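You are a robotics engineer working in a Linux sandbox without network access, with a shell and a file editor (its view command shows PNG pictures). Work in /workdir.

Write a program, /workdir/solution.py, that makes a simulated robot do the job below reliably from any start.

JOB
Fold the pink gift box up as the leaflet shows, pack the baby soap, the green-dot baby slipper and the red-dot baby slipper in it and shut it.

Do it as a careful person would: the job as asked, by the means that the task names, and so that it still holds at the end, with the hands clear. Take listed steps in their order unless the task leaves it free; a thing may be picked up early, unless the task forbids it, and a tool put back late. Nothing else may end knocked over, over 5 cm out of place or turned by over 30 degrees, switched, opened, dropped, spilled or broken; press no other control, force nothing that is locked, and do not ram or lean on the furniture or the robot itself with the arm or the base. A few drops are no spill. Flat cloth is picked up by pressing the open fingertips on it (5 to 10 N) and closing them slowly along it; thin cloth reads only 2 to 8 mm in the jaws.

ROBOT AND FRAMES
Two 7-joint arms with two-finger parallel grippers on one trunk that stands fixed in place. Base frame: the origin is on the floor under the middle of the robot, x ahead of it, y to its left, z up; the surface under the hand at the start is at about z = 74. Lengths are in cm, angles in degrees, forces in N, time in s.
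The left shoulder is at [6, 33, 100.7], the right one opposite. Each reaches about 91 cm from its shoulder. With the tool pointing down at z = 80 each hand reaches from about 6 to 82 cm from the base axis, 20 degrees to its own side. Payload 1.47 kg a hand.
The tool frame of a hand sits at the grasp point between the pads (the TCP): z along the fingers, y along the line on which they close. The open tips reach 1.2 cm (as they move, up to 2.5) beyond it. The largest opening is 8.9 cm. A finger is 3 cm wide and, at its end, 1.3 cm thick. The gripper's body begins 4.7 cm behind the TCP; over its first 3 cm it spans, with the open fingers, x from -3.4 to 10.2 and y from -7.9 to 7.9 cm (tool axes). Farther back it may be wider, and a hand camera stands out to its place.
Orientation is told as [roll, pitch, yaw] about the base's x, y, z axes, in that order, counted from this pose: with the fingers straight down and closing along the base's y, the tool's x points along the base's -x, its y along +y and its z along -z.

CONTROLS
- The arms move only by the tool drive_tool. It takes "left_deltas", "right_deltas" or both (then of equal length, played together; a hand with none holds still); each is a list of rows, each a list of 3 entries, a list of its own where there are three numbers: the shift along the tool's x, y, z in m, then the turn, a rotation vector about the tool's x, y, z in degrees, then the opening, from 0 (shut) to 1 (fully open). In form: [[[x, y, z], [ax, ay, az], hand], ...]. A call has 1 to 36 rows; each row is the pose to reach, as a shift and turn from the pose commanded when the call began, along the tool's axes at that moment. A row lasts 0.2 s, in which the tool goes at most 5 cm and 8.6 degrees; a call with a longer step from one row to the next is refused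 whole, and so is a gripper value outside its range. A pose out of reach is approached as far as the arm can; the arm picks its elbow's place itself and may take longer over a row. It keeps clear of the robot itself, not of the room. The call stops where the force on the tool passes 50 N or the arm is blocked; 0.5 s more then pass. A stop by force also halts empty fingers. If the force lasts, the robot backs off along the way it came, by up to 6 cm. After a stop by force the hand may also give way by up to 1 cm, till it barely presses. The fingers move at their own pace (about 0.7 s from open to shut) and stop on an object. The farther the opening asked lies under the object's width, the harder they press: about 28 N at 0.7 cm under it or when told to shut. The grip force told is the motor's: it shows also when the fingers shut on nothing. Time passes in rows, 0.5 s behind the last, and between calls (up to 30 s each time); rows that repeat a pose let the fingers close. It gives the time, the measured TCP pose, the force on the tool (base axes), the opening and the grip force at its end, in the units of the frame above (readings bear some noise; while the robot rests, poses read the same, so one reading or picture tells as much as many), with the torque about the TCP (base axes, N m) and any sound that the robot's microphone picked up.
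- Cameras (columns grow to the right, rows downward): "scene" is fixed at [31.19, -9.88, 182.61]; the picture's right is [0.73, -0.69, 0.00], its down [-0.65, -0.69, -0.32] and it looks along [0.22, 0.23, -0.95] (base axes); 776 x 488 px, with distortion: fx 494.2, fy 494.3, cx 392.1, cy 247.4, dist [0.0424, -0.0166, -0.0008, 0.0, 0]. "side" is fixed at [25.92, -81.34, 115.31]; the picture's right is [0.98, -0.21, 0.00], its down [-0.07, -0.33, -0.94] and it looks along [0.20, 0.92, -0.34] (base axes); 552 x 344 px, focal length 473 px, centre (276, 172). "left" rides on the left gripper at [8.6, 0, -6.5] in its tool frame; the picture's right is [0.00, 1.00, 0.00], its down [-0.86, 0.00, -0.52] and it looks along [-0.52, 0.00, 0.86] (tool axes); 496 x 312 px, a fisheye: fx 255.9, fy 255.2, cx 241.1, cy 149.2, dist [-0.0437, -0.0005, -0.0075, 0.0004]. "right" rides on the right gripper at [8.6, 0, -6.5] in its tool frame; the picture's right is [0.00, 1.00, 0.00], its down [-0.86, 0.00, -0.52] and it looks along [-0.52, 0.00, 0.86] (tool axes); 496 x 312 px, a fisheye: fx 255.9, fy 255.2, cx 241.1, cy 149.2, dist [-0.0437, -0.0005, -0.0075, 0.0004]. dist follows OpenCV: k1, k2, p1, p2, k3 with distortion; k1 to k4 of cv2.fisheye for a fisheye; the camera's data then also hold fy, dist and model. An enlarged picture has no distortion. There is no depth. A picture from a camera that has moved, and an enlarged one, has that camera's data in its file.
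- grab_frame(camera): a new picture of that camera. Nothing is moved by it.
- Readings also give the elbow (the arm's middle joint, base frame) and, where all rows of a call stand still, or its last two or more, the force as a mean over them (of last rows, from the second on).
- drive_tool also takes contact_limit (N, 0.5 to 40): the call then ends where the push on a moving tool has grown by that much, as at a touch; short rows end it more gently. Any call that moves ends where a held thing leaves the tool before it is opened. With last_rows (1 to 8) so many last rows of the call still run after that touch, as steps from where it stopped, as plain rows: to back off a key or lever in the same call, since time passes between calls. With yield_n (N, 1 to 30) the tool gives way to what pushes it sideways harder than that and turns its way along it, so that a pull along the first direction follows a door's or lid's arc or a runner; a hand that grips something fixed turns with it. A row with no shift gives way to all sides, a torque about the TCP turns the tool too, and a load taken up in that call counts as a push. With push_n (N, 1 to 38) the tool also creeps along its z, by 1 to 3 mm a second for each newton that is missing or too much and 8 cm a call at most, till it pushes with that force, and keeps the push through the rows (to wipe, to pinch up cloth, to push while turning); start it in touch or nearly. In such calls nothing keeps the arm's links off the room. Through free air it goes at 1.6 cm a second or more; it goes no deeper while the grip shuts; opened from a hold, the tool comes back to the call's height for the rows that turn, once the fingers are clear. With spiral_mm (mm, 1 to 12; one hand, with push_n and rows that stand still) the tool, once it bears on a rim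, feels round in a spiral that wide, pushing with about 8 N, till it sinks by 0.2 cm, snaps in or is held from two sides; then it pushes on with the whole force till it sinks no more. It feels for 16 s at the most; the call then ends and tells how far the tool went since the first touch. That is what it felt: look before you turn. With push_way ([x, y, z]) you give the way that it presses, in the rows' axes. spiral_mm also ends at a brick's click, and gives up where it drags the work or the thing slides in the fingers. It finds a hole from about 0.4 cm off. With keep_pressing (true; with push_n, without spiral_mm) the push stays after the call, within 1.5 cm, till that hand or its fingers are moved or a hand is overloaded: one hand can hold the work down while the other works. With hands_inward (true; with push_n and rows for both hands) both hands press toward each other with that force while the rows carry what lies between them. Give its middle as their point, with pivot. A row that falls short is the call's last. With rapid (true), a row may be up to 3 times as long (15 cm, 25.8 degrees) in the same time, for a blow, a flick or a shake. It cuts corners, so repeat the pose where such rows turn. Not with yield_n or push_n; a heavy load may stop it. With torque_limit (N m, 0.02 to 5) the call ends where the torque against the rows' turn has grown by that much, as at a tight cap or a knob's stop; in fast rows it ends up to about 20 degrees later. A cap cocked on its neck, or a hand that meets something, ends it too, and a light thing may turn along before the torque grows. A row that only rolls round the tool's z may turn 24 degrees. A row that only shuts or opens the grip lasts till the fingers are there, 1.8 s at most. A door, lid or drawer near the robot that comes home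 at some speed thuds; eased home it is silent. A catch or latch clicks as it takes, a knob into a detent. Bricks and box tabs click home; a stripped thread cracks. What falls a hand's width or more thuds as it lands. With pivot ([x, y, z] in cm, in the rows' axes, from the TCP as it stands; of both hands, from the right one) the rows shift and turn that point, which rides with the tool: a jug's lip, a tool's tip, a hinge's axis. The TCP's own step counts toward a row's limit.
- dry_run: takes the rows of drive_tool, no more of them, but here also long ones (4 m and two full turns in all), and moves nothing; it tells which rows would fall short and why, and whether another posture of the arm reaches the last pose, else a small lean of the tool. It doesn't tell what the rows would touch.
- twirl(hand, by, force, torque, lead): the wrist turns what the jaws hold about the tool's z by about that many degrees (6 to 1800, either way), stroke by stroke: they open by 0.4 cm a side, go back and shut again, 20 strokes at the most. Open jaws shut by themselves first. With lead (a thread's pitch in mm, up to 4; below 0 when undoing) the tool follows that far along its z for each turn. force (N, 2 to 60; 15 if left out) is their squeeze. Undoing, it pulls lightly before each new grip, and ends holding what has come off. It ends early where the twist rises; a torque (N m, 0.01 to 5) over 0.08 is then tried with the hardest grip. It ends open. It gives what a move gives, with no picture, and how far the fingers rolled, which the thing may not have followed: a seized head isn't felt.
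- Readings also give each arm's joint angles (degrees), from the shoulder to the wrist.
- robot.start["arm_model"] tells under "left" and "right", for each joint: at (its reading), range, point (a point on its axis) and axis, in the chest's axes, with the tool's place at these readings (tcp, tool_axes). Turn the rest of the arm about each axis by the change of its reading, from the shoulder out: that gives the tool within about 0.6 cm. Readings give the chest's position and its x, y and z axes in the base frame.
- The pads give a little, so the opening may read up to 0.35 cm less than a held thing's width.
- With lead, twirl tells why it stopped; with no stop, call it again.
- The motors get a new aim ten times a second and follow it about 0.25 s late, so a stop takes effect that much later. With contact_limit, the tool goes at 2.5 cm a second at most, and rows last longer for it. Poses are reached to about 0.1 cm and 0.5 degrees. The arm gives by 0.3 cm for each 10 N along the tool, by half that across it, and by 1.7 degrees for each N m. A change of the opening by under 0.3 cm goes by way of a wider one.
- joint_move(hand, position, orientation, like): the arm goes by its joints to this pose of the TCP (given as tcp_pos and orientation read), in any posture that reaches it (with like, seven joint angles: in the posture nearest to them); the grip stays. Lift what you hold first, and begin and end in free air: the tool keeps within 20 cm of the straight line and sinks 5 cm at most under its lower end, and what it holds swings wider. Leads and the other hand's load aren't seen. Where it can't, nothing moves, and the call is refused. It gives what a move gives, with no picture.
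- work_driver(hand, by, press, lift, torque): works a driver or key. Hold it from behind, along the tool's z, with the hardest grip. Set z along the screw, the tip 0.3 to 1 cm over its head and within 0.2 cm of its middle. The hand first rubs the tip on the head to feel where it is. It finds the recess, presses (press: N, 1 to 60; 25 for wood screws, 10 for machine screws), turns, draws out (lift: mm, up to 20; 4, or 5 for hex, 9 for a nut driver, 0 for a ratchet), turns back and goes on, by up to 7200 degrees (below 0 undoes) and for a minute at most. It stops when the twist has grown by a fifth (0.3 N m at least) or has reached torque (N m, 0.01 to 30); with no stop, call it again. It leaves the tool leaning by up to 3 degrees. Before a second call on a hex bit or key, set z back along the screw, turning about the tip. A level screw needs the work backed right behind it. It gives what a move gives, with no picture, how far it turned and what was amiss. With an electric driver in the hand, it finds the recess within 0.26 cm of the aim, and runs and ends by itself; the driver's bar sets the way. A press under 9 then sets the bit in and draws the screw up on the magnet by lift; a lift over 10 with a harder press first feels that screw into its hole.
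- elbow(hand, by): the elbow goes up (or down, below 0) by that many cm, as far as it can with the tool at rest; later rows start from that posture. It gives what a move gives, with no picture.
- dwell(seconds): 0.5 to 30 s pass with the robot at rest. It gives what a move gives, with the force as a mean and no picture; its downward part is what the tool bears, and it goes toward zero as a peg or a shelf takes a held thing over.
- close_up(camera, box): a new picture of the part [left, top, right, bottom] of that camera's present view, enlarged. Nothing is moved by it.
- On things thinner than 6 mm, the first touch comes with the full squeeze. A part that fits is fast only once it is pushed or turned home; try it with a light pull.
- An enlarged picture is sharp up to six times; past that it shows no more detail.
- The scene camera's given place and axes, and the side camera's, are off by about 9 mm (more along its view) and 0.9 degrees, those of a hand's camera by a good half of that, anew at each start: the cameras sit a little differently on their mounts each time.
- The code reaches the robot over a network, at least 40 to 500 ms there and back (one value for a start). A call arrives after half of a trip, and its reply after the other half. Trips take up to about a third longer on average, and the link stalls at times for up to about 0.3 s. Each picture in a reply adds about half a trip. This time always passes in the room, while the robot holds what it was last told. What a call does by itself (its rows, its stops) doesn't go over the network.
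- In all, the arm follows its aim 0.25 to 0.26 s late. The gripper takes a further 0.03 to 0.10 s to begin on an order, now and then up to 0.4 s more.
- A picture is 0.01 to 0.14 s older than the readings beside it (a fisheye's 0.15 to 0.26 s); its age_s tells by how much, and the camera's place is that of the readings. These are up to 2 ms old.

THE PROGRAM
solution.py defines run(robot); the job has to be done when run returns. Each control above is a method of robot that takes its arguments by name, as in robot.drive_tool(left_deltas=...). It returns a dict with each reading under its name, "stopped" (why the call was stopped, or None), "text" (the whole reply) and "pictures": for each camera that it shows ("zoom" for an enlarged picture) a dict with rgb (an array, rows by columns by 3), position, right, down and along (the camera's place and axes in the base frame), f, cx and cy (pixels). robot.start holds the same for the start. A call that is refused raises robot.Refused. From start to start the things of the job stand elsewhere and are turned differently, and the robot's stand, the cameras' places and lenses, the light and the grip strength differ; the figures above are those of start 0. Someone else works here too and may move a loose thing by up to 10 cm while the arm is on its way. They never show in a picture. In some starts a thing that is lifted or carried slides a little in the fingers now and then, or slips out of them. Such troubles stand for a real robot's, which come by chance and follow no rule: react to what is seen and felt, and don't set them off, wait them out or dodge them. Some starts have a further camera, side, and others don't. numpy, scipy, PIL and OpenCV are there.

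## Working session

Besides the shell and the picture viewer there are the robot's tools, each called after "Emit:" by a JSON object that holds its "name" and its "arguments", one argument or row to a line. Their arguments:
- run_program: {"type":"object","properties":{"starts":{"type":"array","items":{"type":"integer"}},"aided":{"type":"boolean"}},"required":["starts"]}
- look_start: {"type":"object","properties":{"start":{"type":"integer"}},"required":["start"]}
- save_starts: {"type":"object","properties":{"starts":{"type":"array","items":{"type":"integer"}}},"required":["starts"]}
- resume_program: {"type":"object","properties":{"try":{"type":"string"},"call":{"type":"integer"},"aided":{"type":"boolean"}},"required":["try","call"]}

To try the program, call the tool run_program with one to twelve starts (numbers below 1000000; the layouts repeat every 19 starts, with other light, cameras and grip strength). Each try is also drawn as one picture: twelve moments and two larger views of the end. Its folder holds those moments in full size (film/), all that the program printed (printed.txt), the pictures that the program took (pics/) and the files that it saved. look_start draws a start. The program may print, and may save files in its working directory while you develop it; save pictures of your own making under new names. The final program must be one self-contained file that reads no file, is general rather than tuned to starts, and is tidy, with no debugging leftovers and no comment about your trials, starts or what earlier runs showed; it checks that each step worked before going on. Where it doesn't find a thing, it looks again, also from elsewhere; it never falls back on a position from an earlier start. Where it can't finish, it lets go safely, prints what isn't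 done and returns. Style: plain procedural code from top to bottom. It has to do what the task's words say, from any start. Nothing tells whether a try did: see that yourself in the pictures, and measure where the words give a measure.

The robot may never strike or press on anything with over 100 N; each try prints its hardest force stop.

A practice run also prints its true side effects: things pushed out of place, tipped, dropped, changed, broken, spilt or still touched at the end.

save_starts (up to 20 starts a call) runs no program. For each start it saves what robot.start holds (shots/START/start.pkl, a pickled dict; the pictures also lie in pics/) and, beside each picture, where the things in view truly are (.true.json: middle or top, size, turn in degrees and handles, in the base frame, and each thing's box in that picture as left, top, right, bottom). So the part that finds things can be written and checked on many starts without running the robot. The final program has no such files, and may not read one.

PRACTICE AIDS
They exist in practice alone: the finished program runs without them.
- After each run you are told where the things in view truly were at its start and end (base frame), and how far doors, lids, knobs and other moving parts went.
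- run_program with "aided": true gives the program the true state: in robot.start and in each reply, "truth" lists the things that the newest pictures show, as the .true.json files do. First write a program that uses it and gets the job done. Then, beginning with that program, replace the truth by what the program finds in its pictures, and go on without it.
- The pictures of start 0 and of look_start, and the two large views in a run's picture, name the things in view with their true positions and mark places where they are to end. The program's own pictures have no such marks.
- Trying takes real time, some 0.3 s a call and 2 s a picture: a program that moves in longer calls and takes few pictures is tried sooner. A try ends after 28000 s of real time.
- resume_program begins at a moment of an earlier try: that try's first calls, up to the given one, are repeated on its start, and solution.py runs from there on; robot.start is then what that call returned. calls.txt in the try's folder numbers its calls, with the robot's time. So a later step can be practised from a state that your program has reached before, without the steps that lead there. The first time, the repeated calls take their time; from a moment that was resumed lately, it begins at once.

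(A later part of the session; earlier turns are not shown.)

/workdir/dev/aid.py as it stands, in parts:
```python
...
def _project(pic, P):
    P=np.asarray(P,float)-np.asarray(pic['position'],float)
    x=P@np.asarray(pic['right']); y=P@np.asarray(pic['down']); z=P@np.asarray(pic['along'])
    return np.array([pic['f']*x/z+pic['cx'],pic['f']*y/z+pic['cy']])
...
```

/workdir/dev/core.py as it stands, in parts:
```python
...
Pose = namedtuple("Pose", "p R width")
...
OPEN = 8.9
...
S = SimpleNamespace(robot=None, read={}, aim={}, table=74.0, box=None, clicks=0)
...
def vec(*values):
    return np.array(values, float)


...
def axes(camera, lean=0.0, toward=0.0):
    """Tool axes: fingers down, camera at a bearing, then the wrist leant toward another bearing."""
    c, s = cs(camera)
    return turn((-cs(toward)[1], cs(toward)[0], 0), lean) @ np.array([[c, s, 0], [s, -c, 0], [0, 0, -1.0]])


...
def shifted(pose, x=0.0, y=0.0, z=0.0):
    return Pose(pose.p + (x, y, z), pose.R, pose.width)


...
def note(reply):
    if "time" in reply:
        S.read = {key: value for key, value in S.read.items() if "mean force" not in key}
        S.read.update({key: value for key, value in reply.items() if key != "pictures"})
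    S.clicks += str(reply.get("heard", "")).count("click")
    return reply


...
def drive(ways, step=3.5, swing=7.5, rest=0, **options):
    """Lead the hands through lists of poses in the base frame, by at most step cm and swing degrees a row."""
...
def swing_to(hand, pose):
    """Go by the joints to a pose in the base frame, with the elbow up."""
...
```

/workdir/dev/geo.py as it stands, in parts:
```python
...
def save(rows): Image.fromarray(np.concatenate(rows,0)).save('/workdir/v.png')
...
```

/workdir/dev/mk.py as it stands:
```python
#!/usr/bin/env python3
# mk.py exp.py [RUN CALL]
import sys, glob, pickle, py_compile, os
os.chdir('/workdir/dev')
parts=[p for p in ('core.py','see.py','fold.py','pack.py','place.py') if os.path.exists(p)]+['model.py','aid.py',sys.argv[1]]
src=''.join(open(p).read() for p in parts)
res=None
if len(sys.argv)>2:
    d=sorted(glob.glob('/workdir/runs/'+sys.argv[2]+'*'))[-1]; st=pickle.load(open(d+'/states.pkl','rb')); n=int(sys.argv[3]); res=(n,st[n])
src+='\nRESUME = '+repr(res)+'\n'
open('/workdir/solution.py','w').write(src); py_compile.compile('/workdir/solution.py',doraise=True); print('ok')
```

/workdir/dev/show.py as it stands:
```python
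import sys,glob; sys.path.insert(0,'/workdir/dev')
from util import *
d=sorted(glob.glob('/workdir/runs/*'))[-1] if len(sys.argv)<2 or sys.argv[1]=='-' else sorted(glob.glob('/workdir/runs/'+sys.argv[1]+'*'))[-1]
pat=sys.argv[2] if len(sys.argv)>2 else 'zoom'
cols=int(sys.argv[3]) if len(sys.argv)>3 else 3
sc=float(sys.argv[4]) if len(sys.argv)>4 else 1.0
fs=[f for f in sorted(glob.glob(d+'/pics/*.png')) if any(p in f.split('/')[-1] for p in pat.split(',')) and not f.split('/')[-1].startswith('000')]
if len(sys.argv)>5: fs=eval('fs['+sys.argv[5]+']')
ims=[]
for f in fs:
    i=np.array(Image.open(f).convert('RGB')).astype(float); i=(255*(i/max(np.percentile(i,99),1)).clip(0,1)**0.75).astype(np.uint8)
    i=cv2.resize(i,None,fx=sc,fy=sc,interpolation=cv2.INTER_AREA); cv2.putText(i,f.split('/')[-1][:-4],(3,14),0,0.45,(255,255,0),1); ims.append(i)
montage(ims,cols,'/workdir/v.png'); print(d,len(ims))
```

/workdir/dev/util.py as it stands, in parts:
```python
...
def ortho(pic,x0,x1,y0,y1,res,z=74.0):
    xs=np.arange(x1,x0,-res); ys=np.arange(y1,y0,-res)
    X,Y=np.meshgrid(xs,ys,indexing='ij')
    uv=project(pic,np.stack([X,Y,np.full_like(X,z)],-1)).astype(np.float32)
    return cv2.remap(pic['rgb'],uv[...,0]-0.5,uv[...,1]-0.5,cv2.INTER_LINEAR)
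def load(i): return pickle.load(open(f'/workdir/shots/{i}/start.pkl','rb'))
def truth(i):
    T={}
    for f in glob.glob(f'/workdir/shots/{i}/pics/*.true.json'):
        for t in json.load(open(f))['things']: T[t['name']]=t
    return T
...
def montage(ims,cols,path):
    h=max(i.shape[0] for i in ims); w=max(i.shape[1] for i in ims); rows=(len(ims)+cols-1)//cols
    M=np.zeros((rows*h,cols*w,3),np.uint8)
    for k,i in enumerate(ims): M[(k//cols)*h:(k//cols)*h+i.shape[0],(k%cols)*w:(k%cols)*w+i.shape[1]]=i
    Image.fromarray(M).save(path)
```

Emit:
{"name": "resume_program", "arguments": {
  "try": "053_start10",
  "call": 170,
  "aided": true
}}

```text
start 10: the program ran to its end; ended at 455 s after 30 calls; force stops 0; side effects: none; picture: runs/054_start10/film.png
truly, at the start (base frame, cm): pink gift box middle [45.3, 6.1, 74.1], turned -95.0 degrees; baby soap middle [54.7, 40.9, 75.2], turned -145.0 degrees; pink gift box inside top [45.7, 6.1, 74.3], turned -95.0 degrees; green-dot baby slipper middle [39.3, 36.2, 75.6], turned -107.0 degrees; red-dot baby slipper middle [48.8, -22.9, 75.6], turned -85.0 degrees; pink gift box left inner wall middle [47.1, 26.7, 74.1], turned to 0.0 degrees (shut 90.0, open 0.0); pink gift box right outer wall middle [44.1, -7.7, 74.1], turned to 0.0 degrees (shut 90.0, open 0.0); pink gift box right wall top middle [43.7, -11.1, 74.1], turned to 0.0 degrees (shut 90.0, open 0.0); pink gift box left wall top middle [46.8, 23.3, 74.1], turned to 0.0 degrees (shut 90.0, open 0.0); pink gift box right inner wall middle [43.5, -14.4, 74.1], turned to 0.0 degrees (shut 90.0, open 0.0); pink gift box right back ear middle [53.1, -7.9, 74.1], turned to 0.0 degrees (shut 90.0, open 0.0); pink gift box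 left front ear middle [37.4, 20.1, 74.1], turned to -0.0 degrees (shut 90.0, open 0.0); pink gift box left outer wall middle [46.5, 20.0, 74.1], turned to 0.0 degrees (shut 90.0, open 0.0); pink gift box right front ear middle [35.1, -6.2, 74.1], turned to -0.0 degrees (shut 90.0, open 0.0); pink gift box back wall middle [54.5, 5.3, 74.1], turned to -0.0 degrees (shut 90.0, open 0.0); pink gift box right lid wing middle [62.5, -7.4, 74.1], turned to 0.0 degrees (shut 90.0, open 0.0)
truly, at the end (base frame, cm): pink gift box middle [45.2, 6.1, 74.1], turned -95.0 degrees; baby soap middle [54.7, 40.9, 75.2], turned -145.0 degrees; pink gift box inside top [45.6, 6.1, 74.3], turned -95.0 degrees; green-dot baby slipper middle [39.3, 36.2, 75.6], turned -107.0 degrees; red-dot baby slipper middle [48.8, -22.9, 75.6], turned -85.0 degrees; pink gift box right lid wing middle [50.4, -6.3, 86.4], turned to -0.2 degrees (shut 90.0, open 0.0); pink gift box left lid wing middle [52.5, 17.5, 86.4], turned to 0.1 degrees (shut 90.0, open 0.0); pink gift box left wall top middle [46.1, 16.6, 80.3], turned to 89.9 degrees (shut 90.0, open 0.0); pink gift box tuck flap middle [51.5, 5.6, 94.9], turned to -1.2 degrees (shut 90.0, open 0.0); pink gift box left outer wall middle [46.1, 16.9, 77.2], turned to 89.5 degrees (shut 90.0, open 0.0); pink gift box left front ear middle [42.5, 16.9, 77.3], turned to 89.5 degrees (shut 90.0, open 0.0); pink gift box left inner wall middle [46.1, 16.2, 77.3], turned to 89.4 degrees (shut 90.0, open 0.0); pink gift box left back ear middle [49.6, 16.3, 77.1], turned to 89.5 degrees (shut 90.0, open 0.0); pink gift box right wall top middle [44.3, -4.3, 80.2], turned to 92.6 degrees (shut 90.0, open 0.0); pink gift box lid middle [51.5, 5.6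, 86.2], turned to 1.5 degrees (shut 90.0, open 0.0); pink gift box right back ear middle [47.7, -4.6, 77.1], turned to 89.5 degrees (shut 90.0, open 0.0)
truly, parts that move: pink gift box left inner wall turns from 90 (shut) to 0 (open) degrees: 0 at the start, 0 to 109.8 on the way, 89.4 at the end; pink gift box right outer wall turns from 90 (shut) to 0 (open) degrees: 0 at the start, 0 to 90.4 on the way, 89.5 at the end; pink gift box right wall top turns from 90 (shut) to 0 (open) degrees: 0 at the start, 0 to 93.5 on the way, 92.6 at the end; pink gift box left wall top turns from 90 (shut) to 0 (open) degrees: 0 at the start, 0 to 99 on the way, 89.9 at the end; pink gift box right inner wall turns from 90 (shut) to 0 (open) degrees: 0 at the start, 0 to 100.9 on the way, 86.8 at the end; pink gift box right back ear turns from 90 (shut) to 0 (open) degrees: 0 at the start, 0 to 90 on the way, 89.5 at the end; pink gift box left front ear turns from 90 (shut) to 0 (open) degrees: -0 at the start, -0 to 90 on the way, 89.5 at the end; pink gift box left outer wall turns from 90 (shut) to 0 (open) degrees: 0 at the start, 0 to 90.4 on the way, 89.5 at the end
#176 both t=404 L[-6.88 6.06 15.23][0.5 -1. 7.8] R[7.05 6. 15.25][1.6 2. 5.8] box[-0.3 -0.1 0.2] 0/0 back=89 front=86 Lbear=86 Lfear=83 Linner=1 Louter=47 Ltop=1 lid=1 Rbear=90 Rfear=90 Rinner=87 Router=90 Rtop=93
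0.31 [0.02, -0.04, -0.04]
#179 left t=410 L[-21.93 -3.01 15.91][0.5 -0.3 0. ] R[6.91 5.91 15.22][-0.6 0.8 6.5] box[-0.4 -0.2 0.2] 0/0 back=89 front=86 Lbear=86 Lfear=83 Linner=1 Louter=47 Ltop=1 lid=1 Rbear=90 Rfear=90 Rinner=87 Router=90 Rtop=93
#184 low t=424 L[-8.26 -1.92 1.39][-4.2 1.4 0.8] R[6.98 5.79 15.19][1.3 -0.9 6.2] box[-0.1 -0.6 0.1] 1/0 back=89 front=86 Lbear=90 Lfear=90 Linner=30 Louter=90 Ltop=99 Rbear=90 Rfear=90 Rinner=87 Rwing=1 Router=90 Rtop=93
#186 pinch t=430 L[-10.62 -2.01 1.54][-3.4 0.7 0.2] R[7.01 5.84 15.17][2.8 -1. 5.9] box[-0.1 -0.6 0.2] 1/0 back=89 front=86 Lbear=90 Lfear=90 Linner=110 Louter=90 Ltop=70 lid=2 Rbear=90 Rfear=90 Rinner=87 Rwing=1 Router=90 Rtop=93
0.97
  !! heard click, click
#193 pressed t=442 L[-10.01 -0.11 6.58][-0.7 0. 17.1] R[6.93 5.97 15.12][-0.4 1.2 5.3] box[-0.4 -0.2 0.1] -1/0 back=89 front=86 Lbear=90 Lfear=90 Linner=90 Louter=90 Ltop=90 lid=2 Rbear=90 Rfear=90 Rinner=87 Router=90 Rtop=93 tuck=-2
#195 away t=444 L[-16.06 -4.07 15.9 ][-1.1 -0.7 -0.1] R[6.93 5.92 15.11][0.5 1.4 5.4] box[-0.3 -0.3 0.1] 0/0 back=88 front=86 Lbear=90 Lfear=90 Linner=90 Louter=90 Ltop=90 lid=2 Rbear=90 Rfear=90 Rinner=87 Router=90 Rtop=93 tuck=-1
#200 end t=452 L[-22.03 -2.94 16.02][0.3 -0.8 0. ] R[17.18 7.27 23.44][-1.1 0. 0.9] box[-0.3 -0.3 0.1] 0/0 back=88 front=86 Lbear=90 Lfear=90 Linner=89 Louter=90 Ltop=90 lid=2 Rbear=90 Rfear=90 Rinner=87 Router=90 Rtop=93 tuck=-1
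2
```

```bash
cd /workdir; python3 dev/show.py 054 zoom 2 1.0 "-2:"
```

```text
/workdir/runs/054_start10 2
```

View /workdir/v.png

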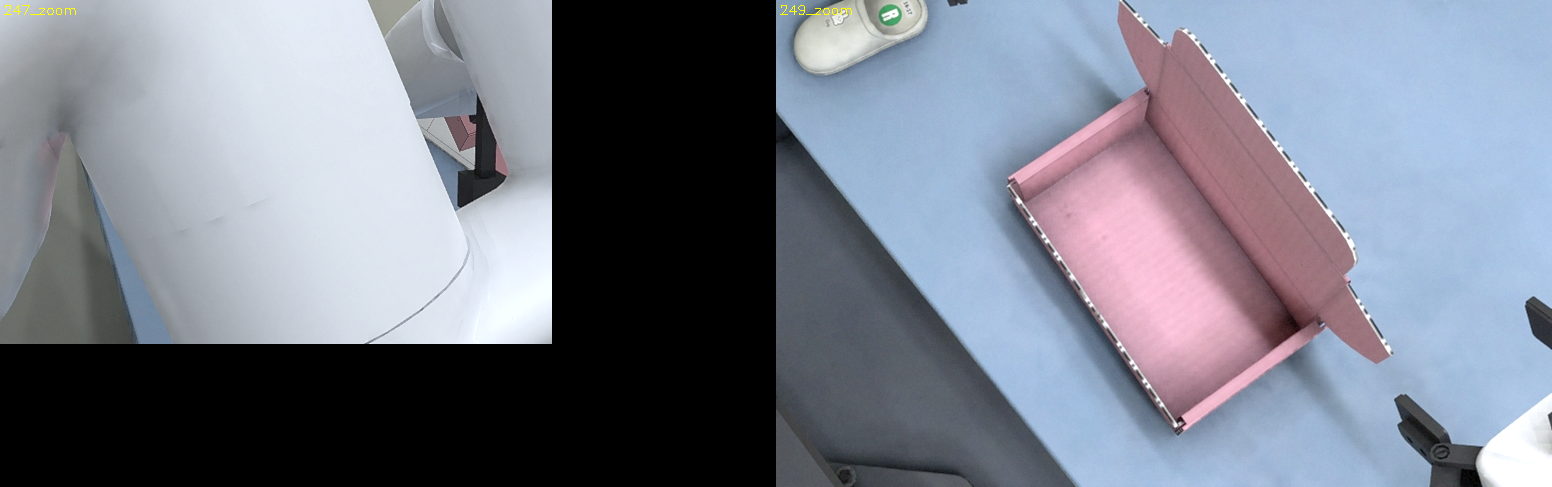

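```bash
cd /workdir/dev; cat util.py; cat > e9.py <<'E'


def main():
    for name, hand in (("green-dot baby slipper", "left"), ("baby soap", "left"), ("red-dot baby slipper", "right")):
        t = S.truth[name]; print(t)
        c = vec(*t["centre"])
        for bearing, lean in ((0, -31), (90, 25 )) if hand == "left" else ((0, -31),):
            b = -90 if bearing == 90 else 0
            R = axes(b, lean, b)
            eye = R @ vec(-0.52, 0, 0.86)
            p = c - 24 * eye - R @ vec(8.6, 0, -6.5)
            if p[2] < 82: p = p - eye * (82 - p[2]) / -eye[2]
            p[2] = max(p[2], 84)
            if bearing == 90: continue
            drive({hand: [shifted(S.aim[hand], z=100 - S.aim[hand].p[2])]})
            swing_to(hand, Pose(p + (0, 0, 5), R, OPEN))
            drive({hand: [Pose(p, R, OPEN)]}, rest=2)
            note(S.robot.close_up(camera=hand, box=[150, 70, 340, 230]))
    drive({"right": [shifted(S.aim["right"], y=-5, z=20)]})
    note(S.robot.grab_frame(camera="side"))
    pic = S.pics["side"]
    c = _project(pic, S.truth["red-dot baby slipper"]["centre"])
    note(S.robot.close_up(camera="side", box=[int(c[0] - 60), int(c[1] - 38), int(c[0] + 60), int(c[1] + 38)]))
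E
python3 mk.py e9.py 054 200
```

```text
import numpy as np, cv2, pickle, json, glob
from PIL import Image
def project(pic, P):
    P=np.asarray(P,float)-np.asarray(pic['position'],float)
    x=P@np.asarray(pic['right']); y=P@np.asarray(pic['down']); z=P@np.asarray(pic['along'])
    f=pic['f']; fy=pic.get('fy',f); m=pic.get('model'); d=pic.get('dist')
    if m=='fisheye':
        r=np.hypot(x,y)+1e-9; t=np.arctan2(r,z); td=t*(1+d[0]*t**2+d[1]*t**4+d[2]*t**6+d[3]*t**8)
        td=np.where(t>1.35,50,td)
        u=x/r*td; v=y/r*td
    else:
        z=np.where(z<1e-3,1e-3,z)
        u=x/z; v=y/z
        if m=='radial':
            r2=np.minimum(u*u+v*v,1.5); k=1+d[0]*r2+d[1]*r2**2+d[4]*r2**3
            u,v=u*k+2*d[2]*u*v+d[3]*(r2+2*u*u), v*k+d[2]*(r2+2*v*v)+2*d[3]*u*v
    return np.stack([f*u+pic['cx'],fy*v+pic['cy']],-1)
def ortho(pic,x0,x1,y0,y1,res,z=74.0):
    xs=np.arange(x1,x0,-res); ys=np.arange(y1,y0,-res)
    X,Y=np.meshgrid(xs,ys,indexing='ij')
    uv=project(pic,np.stack([X,Y,np.full_like(X,z)],-1)).astype(np.float32)
    return cv2.remap(pic['rgb'],uv[...,0]-0.5,uv[...,1]-0.5,cv2.INTER_LINEAR)
def load(i): return pickle.load(open(f'/workdir/shots/{i}/start.pkl','rb'))
def truth(i):
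    T={}
    for f in glob.glob(f'/workdir/shots/{i}/pics/*.true.json'):
        for t in json.load(open(f))['things']: T[t['name']]=t
    return T
def loadpic(png):
    p=json.load(open(png[:-4]+'.json')); p['rgb']=np.array(Image.open(png).convert('RGB')); return p
def montage(ims,cols,path):
    h=max(i.shape[0] for i in ims); w=max(i.shape[1] for i in ims); rows=(len(ims)+cols-1)//cols
    M=np.zeros((rows*h,cols*w,3),np.uint8)
    for k,i in enumerate(ims): M[(k//cols)*h:(k//cols)*h+i.shape[0],(k%cols)*w:(k%cols)*w+i.shape[1]]=i
    Image.fromarray(M).save(path)
ok
```

Emit:
{"name": "resume_program", "arguments": {
  "try": "054_start10",
  "call": 200,
  "aided": true
}}

```text
start 10: the program ran to its end; ended at 461 s after 6 calls; force stops 0; side effects: none; picture: runs/055_start10/film.png
truly, at the start (base frame, cm): pink gift box middle [45.3, 6.1, 74.1], turned -95.0 degrees; baby soap middle [54.7, 40.9, 75.2], turned -145.0 degrees; pink gift box inside top [45.7, 6.1, 74.3], turned -95.0 degrees; green-dot baby slipper middle [39.3, 36.2, 75.6], turned -107.0 degrees; red-dot baby slipper middle [48.8, -22.9, 75.6], turned -85.0 degrees; pink gift box left inner wall middle [47.1, 26.7, 74.1], turned to 0.0 degrees (shut 90.0, open 0.0); pink gift box right outer wall middle [44.1, -7.7, 74.1], turned to 0.0 degrees (shut 90.0, open 0.0); pink gift box right wall top middle [43.7, -11.1, 74.1], turned to 0.0 degrees (shut 90.0, open 0.0); pink gift box left wall top middle [46.8, 23.3, 74.1], turned to 0.0 degrees (shut 90.0, open 0.0); pink gift box right inner wall middle [43.5, -14.4, 74.1], turned to 0.0 degrees (shut 90.0, open 0.0); pink gift box right back ear middle [53.1, -7.9, 74.1], turned to 0.0 degrees (shut 90.0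, open 0.0); pink gift box left front ear middle [37.4, 20.1, 74.1], turned to -0.0 degrees (shut 90.0, open 0.0); pink gift box left outer wall middle [46.5, 20.0, 74.1], turned to 0.0 degrees (shut 90.0, open 0.0); pink gift box right front ear middle [35.1, -6.2, 74.1], turned to -0.0 degrees (shut 90.0, open 0.0); pink gift box back wall middle [54.5, 5.3, 74.1], turned to -0.0 degrees (shut 90.0, open 0.0); pink gift box right lid wing middle [62.5, -7.4, 74.1], turned to 0.0 degrees (shut 90.0, open 0.0)
truly, at the end (base frame, cm): pink gift box middle [45.1, 6.2, 74.1], turned -95.0 degrees; baby soap middle [54.7, 40.9, 75.2], turned -145.0 degrees; pink gift box inside top [45.5, 6.1, 74.3], turned -95.0 degrees; green-dot baby slipper middle [39.3, 36.2, 75.6], turned -107.0 degrees; red-dot baby slipper middle [48.8, -22.9, 75.6], turned -85.0 degrees; pink gift box right lid wing middle [50.4, -6.3, 86.4], turned to -0.2 degrees (shut 90.0, open 0.0); pink gift box tuck flap middle [51.7, 5.6, 94.9], turned to -1.2 degrees (shut 90.0, open 0.0); pink gift box right wall top middle [44.1, -4.3, 80.2], turned to 92.5 degrees (shut 90.0, open 0.0); pink gift box left lid wing middle [52.6, 17.5, 86.4], turned to 0.1 degrees (shut 90.0, open 0.0); pink gift box lid middle [51.5, 5.6, 86.2], turned to 1.2 degrees (shut 90.0, open 0.0); pink gift box right back ear middle [47.6, -4.6, 77.2], turned to 89.5 degrees (shut 90.0, open 0.0); pink gift box right outer wall middle [44.1, -4.6, 77.2], turned to 89.5 degrees (shut 90.0, open 0.0); pink gift box right inner wall middle [44.2, -3.9, 77.2], turned to 86.9 degrees (shut 90.0, open 0.0); pink gift box right front ear middle [40.5, -4.0, 77.3], turned to 89.5 degrees (shut 90.0, open 0.0); pink gift box left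 wall top middle [46.0, 16.6, 80.3], turned to 89.0 degrees (shut 90.0, open 0.0); pink gift box left outer wall middle [46.0, 17.0, 77.2], turned to 89.5 degrees (shut 90.0, open 0.0)
truly, parts that move: pink gift box left inner wall turns from 90 (shut) to 0 (open) degrees: 0 at the start, 0 to 107.8 on the way, 90.3 at the end; pink gift box right outer wall turns from 90 (shut) to 0 (open) degrees: 0 at the start, 0 to 89.5 on the way, 89.5 at the end; pink gift box right wall top turns from 90 (shut) to 0 (open) degrees: 0 at the start, 0 to 92.6 on the way, 92.5 at the end; pink gift box left wall top turns from 90 (shut) to 0 (open) degrees: 0 at the start, 0 to 99.1 on the way, 89 at the end; pink gift box right inner wall turns from 90 (shut) to 0 (open) degrees: 0 at the start, 0 to 86.9 on the way, 86.9 at the end; pink gift box right back ear turns from 90 (shut) to 0 (open) degrees: 0 at the start, 0 to 89.5 on the way, 89.5 at the end; pink gift box left front ear turns from 90 (shut) to 0 (open) degrees: -0 at the start, -0 to 90 on the way, 89.5 at the end; pink gift box left outer wall turns from 90 (shut) to 0 (open) degrees: 0 at the start, 0 to 90.4 on the way, 89.5 at the end
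{'name': 'green-dot baby slipper', 'centre': [39.3, 36.2, 75.6], 'size': [5.2, 11.3, 3.2], 'yaw': -107.0, 'tilt': 0, 'foot_top_z': [74.0, 77.2]}
TROUBLE the left arm was stopped: stopped (left hand): the arm was blocked (forearm on something outside); the commanded pose is now the measured one
#206 trouble t=458 L[-26.03 -1.14 23.97][0.1 0.1 0.1] R[17.15 7.27 23.34][0.5 -0.2 0.4] box[-0.4 -0.4 0.1] 0/0 back=88 front=86 Lbear=90 Lfear=90 Linner=90 Louter=90 Ltop=89 lid=1 Rbear=90 Rfear=90 Rinner=87 Router=90 Rtop=92 tuck=-1
```

```bash
cd /workdir; python3 dev/show.py - zoom 2 1.0
```

```text
/workdir/runs/055_start10 3
```

View /workdir/v.png

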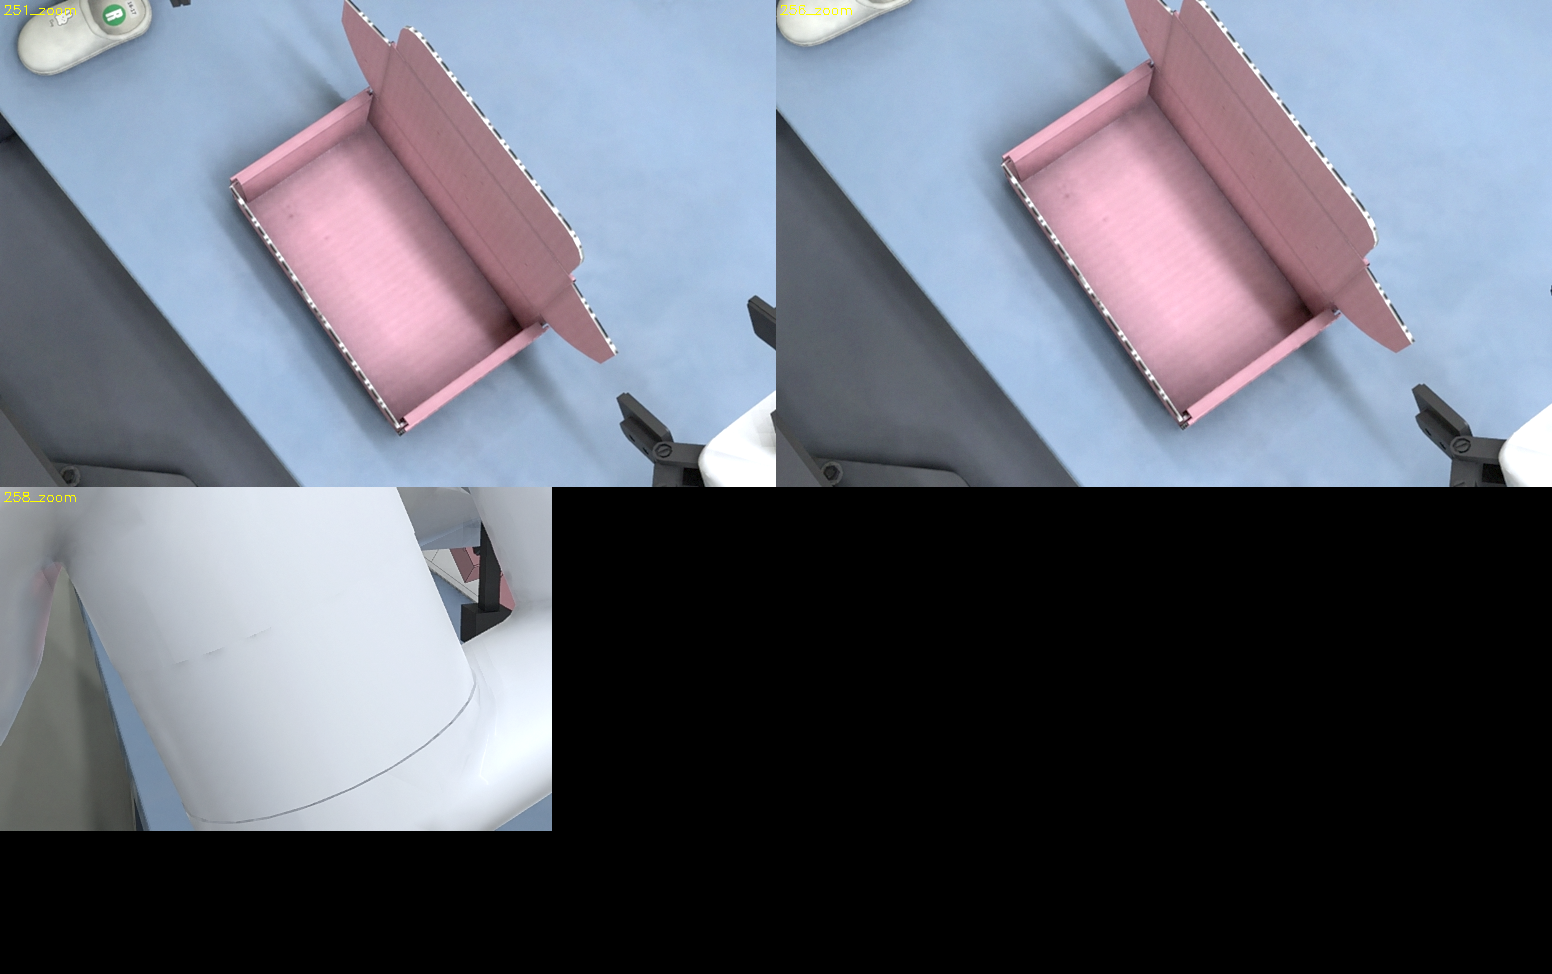

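```bash
cd /workdir; tail -8 runs/055_start10/calls.txt | cut -c1-400; ls runs/055_start10/film; python3 - <<'E'
import pickle,numpy as np
st=pickle.load(open('runs/055_start10/states.pkl','rb'))
for n in sorted(st):
    r=pickle.loads(st[n])['read']; print(n,r['left_tcp_pos'],r['left_orientation'],r['left_joint angles'],r['left_elbow'], r['right_elbow'])
from PIL import Image
import glob
f=sorted(glob.glob('runs/055_start10/film/*'))[-1]; im=Image.open(f); print(f,im.size); im.resize((im.size[0]*2//3,im.size[1]*2//3)).save('v.png')
E
```

```text
199 454.3 s grab_frame
200 454.9 s close_up
201 456.6 s drive_tool
202 458.5 s joint_move
203 458.9 s grab_frame
204 459.6 s close_up
205 460.2 s grab_frame
206 460.8 s close_up
00_389s.png
01_389s.png
02_410s.png
03_410s.png
04_433s.png
05_433s.png
06_457s.png
07_457s.png
08_459s.png
09_459s.png
10_461s.png
11_461s.png
200 [44.45, 28.86, 92.3] [10.4, -17.3, -126.7] [117.4, -55.3, -87.6, 108.0, 140.5, -69.8, -85.7] [21.95, 51.83, 117.54] [27.28, -48.8, 114.0]
201 [44.47, 29.02, 100.13] [10.4, -17.2, -126.7] [118.1, -51.7, -81.7, 99.1, 145.5, -79.3, -86.2] [21.46, 50.28, 119.29] [27.28, -48.8, 114.0]
202 [46.17, 32.55, 100.3] [17.4, -10.3, -117.7] [106.9, -50.9, -74.8, 106.4, 138.1, -71.9, -78.1] [17.22, 52.42, 120.31] [27.28, -48.8, 114.0]
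203 [46.17, 32.55, 100.3] [17.4, -10.3, -117.7] [106.9, -50.9, -74.8, 106.4, 138.1, -71.9, -78.1] [17.22, 52.42, 120.31] [27.28, -48.8, 114.0]
204 [46.17, 32.55, 100.3] [17.4, -10.3, -117.7] [106.9, -50.9, -74.8, 106.4, 138.1, -71.9, -78.1] [17.22, 52.42, 120.31] [27.28, -48.8, 114.0]
205 [46.17, 32.55, 100.3] [17.4, -10.3, -117.7] [106.9, -50.9, -74.8, 106.4, 138.1, -71.9, -78.1] [17.22, 52.42, 120.31] [27.28, -48.8, 114.0]
206 [46.17, 32.55, 100.3] [17.4, -10.3, -117.7] [106.9, -50.9, -74.8, 106.4, 138.1, -71.9, -78.1] [17.22, 52.42, 120.31] [27.28, -48.8, 114.0]
runs/055_start10/film/11_461s.png (640, 400)
```

View /workdir/v.png

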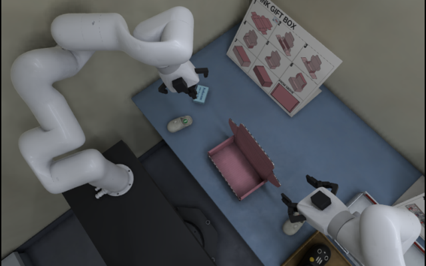

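```bash
cd /workdir; python3 - <<'E'
import pickle,numpy as np,glob
last={}
for run,a,b in (('037',0,29),('047',29,55),('048',55,68),('050',68,119),('051',119,134),('054',170,200)):
    d=glob.glob(f'runs/{run}*')[0]
    st=pickle.load(open(d+'/states.pkl','rb'))
    for n in sorted(st):
        if not a<=n<=b: continue
        r=pickle.loads(st[n])['read']
        for h in ('left','right'):
            j=np.array(r[h+'_joint angles'])
            if h not in last or np.abs(j-last[h]).max()>35:
                last[h]=j; print(run,n,h[0],np.round(r[h+'_tcp_pos']).astype(int),np.round(j).astype(int),np.round(r[h+'_elbow']).astype(int))
E
```

```text
037 0 l [ 42  33 101] [-57 -36  45 131  25  78 156] [  1  19 127]
037 0 r [ 46  -7 103] [  28   -1    5  108    0   74 -147] [ 10 -30 130]
037 1 l [ 45  22 100] [12 10  1 98  4 99  8] [ 16  31 129]
037 2 r [ 40 -22 100] [ 20 -25  -1 136  -2  66 114] [ -1 -36 129]
037 3 l [56  8 82] [20 50  5 66  5 90 18] [ 30  24 115]
037 9 r [36  1 77] [ 32  18  16 133 -14  29 155] [ 17 -24 127]
037 20 r [52 -1 92] [ 24  22  12  97  -5  62 133] [ 20 -26 126]
037 23 l [55 26 96] [ 11   6  -9 112  18  64  78] [ 15  32 130]
047 30 r [38 12 80] [ 46  27  11 112 -23  38 168] [ 18 -19 124]
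047 38 r [ 64 -15  81] [  3  55  -8  76  63  89 -24] [ 33 -32 113]
047 40 r [48  2 81] [ 45  28 -12 108  32  51  18] [ 20 -21 124]
047 44 r [57 -7 86] [ 14  34  -7 100  63  74 -22] [ 27 -29 122]
047 49 l [40 14 79] [ 21   3   4 148  42  28  72] [ 12  30 130]
048 56 r [ 53 -10  78] [  26   21   -4  134  141   30 -123] [ 20 -26 126]
048 57 r [46 -3 78] [ 16  21  16 132  99  23 -38] [ 20 -27 126]
048 61 r [ 46 -16  81] [  23    4   -3  149  132   25 -104] [ 13 -31 130]
048 63 r [35 -9 78] [ 26   2  10 154  82  22 104] [ 11 -30 130]
050 73 r [ 43 -20  77] [ 14   8   2 147  43  25 -19] [ 15 -30 129]
050 79 r [44 -6 86] [-50 -12  87 149 -17   5  64] [  6 -25 129]
050 83 r [ 43 -19  91] [ 21 -20  -4 152  20  33   8] [  2 -35 130]
050 86 r [39  2 79] [ 21  17  24 133   0  24 139] [ 17 -26 127]
050 90 l [56 21 78] [  28   24  -26  133  109   49 -110] [ 21  27 125]
050 91 l [48 14 78] [ 31  20 -21 135  80  48 -41] [ 19  27 127]
050 94 l [50 27 81] [ 22  10 -28 144  92  44 -92] [ 16  32 129]
050 96 l [37 22 78] [ 23   0 -16 154  55  38  94] [ 11  32 130]
050 102 l [48 31 77] [ 15  15 -19 136  37  39 -40] [ 18  31 128]
050 107 l [46 17 86] [ 10  -6  16 158  27  -1  -3] [  8  31 130]
050 110 l [48 30 91] [ 14 -11 -18 141  23  45 -23] [  6  35 130]
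050 112 l [54 13 90] [ 19  17 -16 117  62  67  52] [ 19  30 127]
050 116 r [ 41 -17  92] [ 13 -19   4 146  27  48  64] [  2 -34 130]
051 120 r [ 43 -17  83] [ 33  -5  -6 156  43   9  -8] [  9 -32 130]
051 121 r [44 -9 85] [ 80  12 -28 136 113 -18 -57] [ 11 -23 128]
054 170 r [42 -4 85] [  41   24   12  107  147  -42 -100] [ 18 -21 125]
054 171 r [ 41 -17  92] [-50  22  74 115 176 -49 -92] [ 17 -39 128]
054 172 r [53 -3 90] [-32  65  80  91 151 -41 -50] [ 32 -43 112]
054 178 l [44 29 92] [ 15 -11 -19 137  20  58  41] [  6  35 130]
054 180 l [47 28 83] [ 28  -1 -26 148  46  25 -41] [ 11  33 130]
054 181 l [47 21 85] [ 41   0 -14 144 122  -5 -98] [ 10  31 130]
054 182 l [46 15 80] [  80   17  -47  135  159   -2 -125] [ 12  21 128]
054 183 l [44 14 77] [  47   21  -11  125  159  -18 -129] [ 17  22 126]
054 196 l [45 29 92] [117 -55 -88 108 141 -69 -86] [ 21  52 118]
```

```bash
cd /workdir/dev; cat > lay.py <<'E'
from util import *
ims=[]
for i in range(19):
    s=load(i); T=truth(i); pic=s['pictures']['scene']
    res=0.42
    im=ortho(pic,5,105,-65,65,res).copy()
    im=(255*(im/np.percentile(im,99)).clip(0,1)**0.8).astype(np.uint8)
    def uv(x,y): return (int((65-y)/res),int((105-x)/res))
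    for n,t in T.items():
        if 'pink gift box ' in n: continue
        if 'centre' in t and 'size' in t:
            c=np.array(t['centre'][:2]); a=np.radians(t.get('yaw',0)); R=np.array([[np.cos(a),-np.sin(a)],[np.sin(a),np.cos(a)]]); h=np.array(t['size'][:2])/2
            P=[uv(*(c+R@(h*k))) for k in ((1,1),(1,-1),(-1,-1),(-1,1))]
            cv2.polylines(im,[np.array(P)],True,(255,0,0) if 'red' in n else (0,200,0) if 'green' in n else (255,255,0),1)
    for x in (25,50,75): cv2.line(im,uv(x,2),uv(x,-2),(0,0,0),1)
    cv2.putText(im,str(i),(3,14),0,0.5,(255,255,0),1); ims.append(im)
    print(i,'side' in s['pictures'],{n[:5]:(round(t['centre'][0]),round(t['centre'][1]),round(t['yaw'])) for n,t in T.items() if 'pink gift box ' not in n and 'centre' in t})
montage(ims,5,'/workdir/v.png')
E
python3 lay.py
```

```text
0 True {'pink ': (57, 3, -174), 'baby ': (55, 38, 138), 'green': (42, 34, 129), 'red-d': (40, -27, -101)}
1 True {'pink ': (46, -9, 5), 'baby ': (52, 27, 67), 'green': (26, 22, 121), 'red-d': (37, -32, 85)}
2 True {'pink ': (54, 6, -99), 'baby ': (64, 40, -30), 'green': (51, 42, -12), 'red-d': (59, -25, -81)}
3 True {'pink ': (52, -2, 124), 'baby ': (73, 30, 13), 'green': (55, 38, 163), 'red-d': (52, -25, 83)}
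4 True {'pink ': (54, -11, -59), 'baby ': (51, 18, 37), 'green': (62, 37, -42), 'red-d': (40, -32, -1)}
5 True {'pink ': (49, 4, -98), 'baby ': (60, 35, -116), 'green': (40, 33, -158), 'red-d': (38, -26, 93)}
6 True {'pink ': (51, 5, -124), 'baby ': (60, 34, 117), 'green': (39, 40, 168), 'red-d': (47, -21, -81)}
7 True {'pink ': (40, -3, -80), 'baby ': (54, 24, -176), 'green': (44, 38, 172), 'red-d': (26, -25, 19)}
8 True {'pink ': (48, -5, -174), 'baby ': (49, 14, -133), 'green': (49, 33, -64), 'red-d': (32, -34, -93)}
9 True {'pink ': (49, -2, -102), 'baby ': (66, 28, 22), 'green': (45, 39, 13), 'red-d': (37, -29, 81)}
10 True {'pink ': (45, 6, -95), 'baby ': (55, 41, -145), 'green': (39, 36, -107), 'red-d': (49, -23, -85)}
11 True {'pink ': (43, 9, -98), 'baby ': (55, 37, 115), 'green': (35, 43, 17), 'red-d': (40, -25, -81)}
12 True {'pink ': (38, -3, -63), 'baby ': (34, 28, -159), 'green': (48, 30, -46), 'red-d': (35, -34, -86)}
13 True {'pink ': (41, 0, -99), 'baby ': (59, 18, 39), 'green': (30, 30, 163), 'red-d': (45, -31, 127)}
14 True {'pink ': (39, -2, -71), 'baby ': (56, 32, 170), 'green': (44, 35, 72), 'red-d': (40, -30, -112)}
15 True {'pink ': (53, -2, -142), 'baby ': (63, 23, 124), 'green': (46, 32, 139), 'red-d': (42, -31, -82)}
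16 True {'pink ': (46, -2, -111), 'baby ': (50, 42, 5), 'green': (33, 21, -153), 'red-d': (48, -31, -62)}
17 True {'pink ': (32, 5, -106), 'baby ': (47, 48, 76), 'green': (51, 33, -53), 'red-d': (41, -23, 56)}
18 True {'pink ': (42, 12, -77), 'baby ': (60, 36, -25), 'green': (47, 40, -163), 'red-d': (41, -24, -109)}
```

View /workdir/v.png

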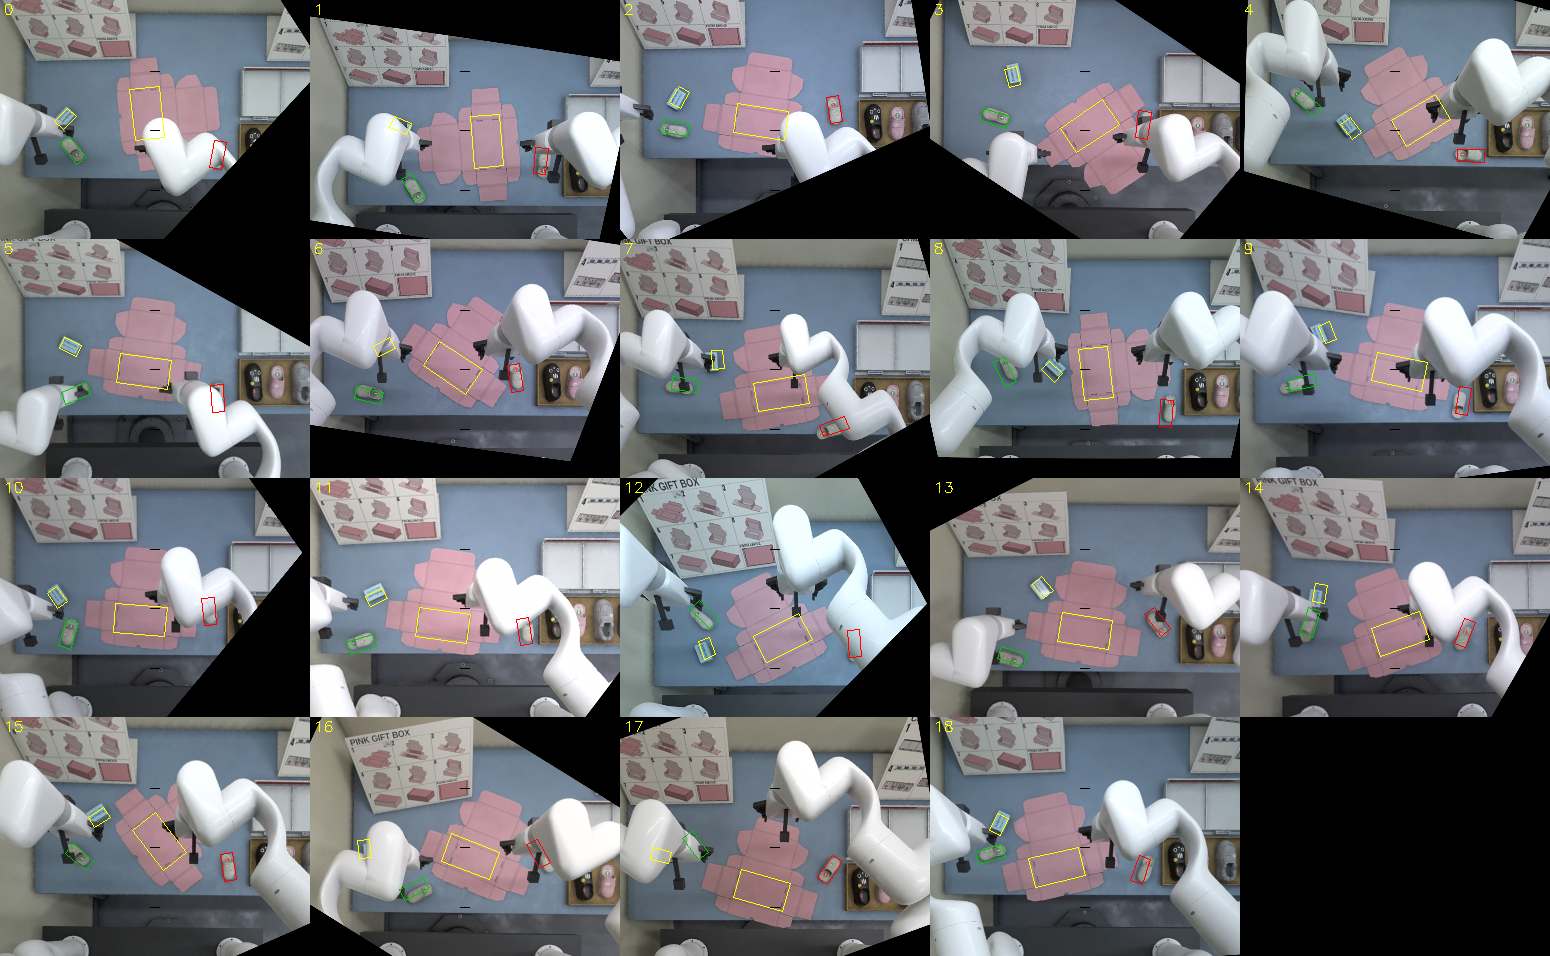

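```bash
cd /workdir/dev; cat > e10.py <<'E'


def eye_at(x, y, height, bearing, lean=25):
    R = axes(bearing, lean, bearing + 180)
    return Pose(vec(x, y, S.table + height) - R @ vec(8.6, 0, -6.5), R, OPEN)


def main():
    S.model = S.robot.start["arm_model"]
    data = {"views": []}
    def shot(hand, tag):
        drive({hand: [S.aim[hand]]}, rest=1)
        r = note(S.robot.grab_frame(camera=hand))
        data["views"].append((tag, hand, r["pictures"][hand], dict(S.read)))
    def go(hand, pose):
        swing_to(hand, pose)
        print(hand[0], np.round(S.read[hand + "_joint angles"]).astype(int), np.round(S.read[hand + "_elbow"]).astype(int), end="; ")
    try:
        go("right", eye_at(55, -22, 48, 20))
        go("left", eye_at(55, 24, 48, -20))
        shot("left", "A"); shot("right", "A")
        go("left", eye_at(42, 14, 38, -165))
        shot("left", "B")
        go("left", eye_at(45, 30, 40, -20))
        go("right", eye_at(42, -10, 38, 165))
        shot("right", "B")
        for name, hand in (("red-dot baby slipper", "right"), ("green-dot baby slipper", "left"), ("baby soap", "left")):
            if name not in S.truth: continue
            c = S.truth[name]["centre"]
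            b = 100 if hand == "right" else -100
            if hand == "left": b = 60 if c[1] > 30 else -60
            go(hand, eye_at(c[0], c[1], 26, b, 28))
            shot(hand, name)
    finally:
        data["truth"] = S.truth
        data["start"] = S.robot.start["pictures"]
        pickle.dump(data, open("survey.pkl", "wb"))
E
python3 mk.py e10.py
```

```text
ok
```

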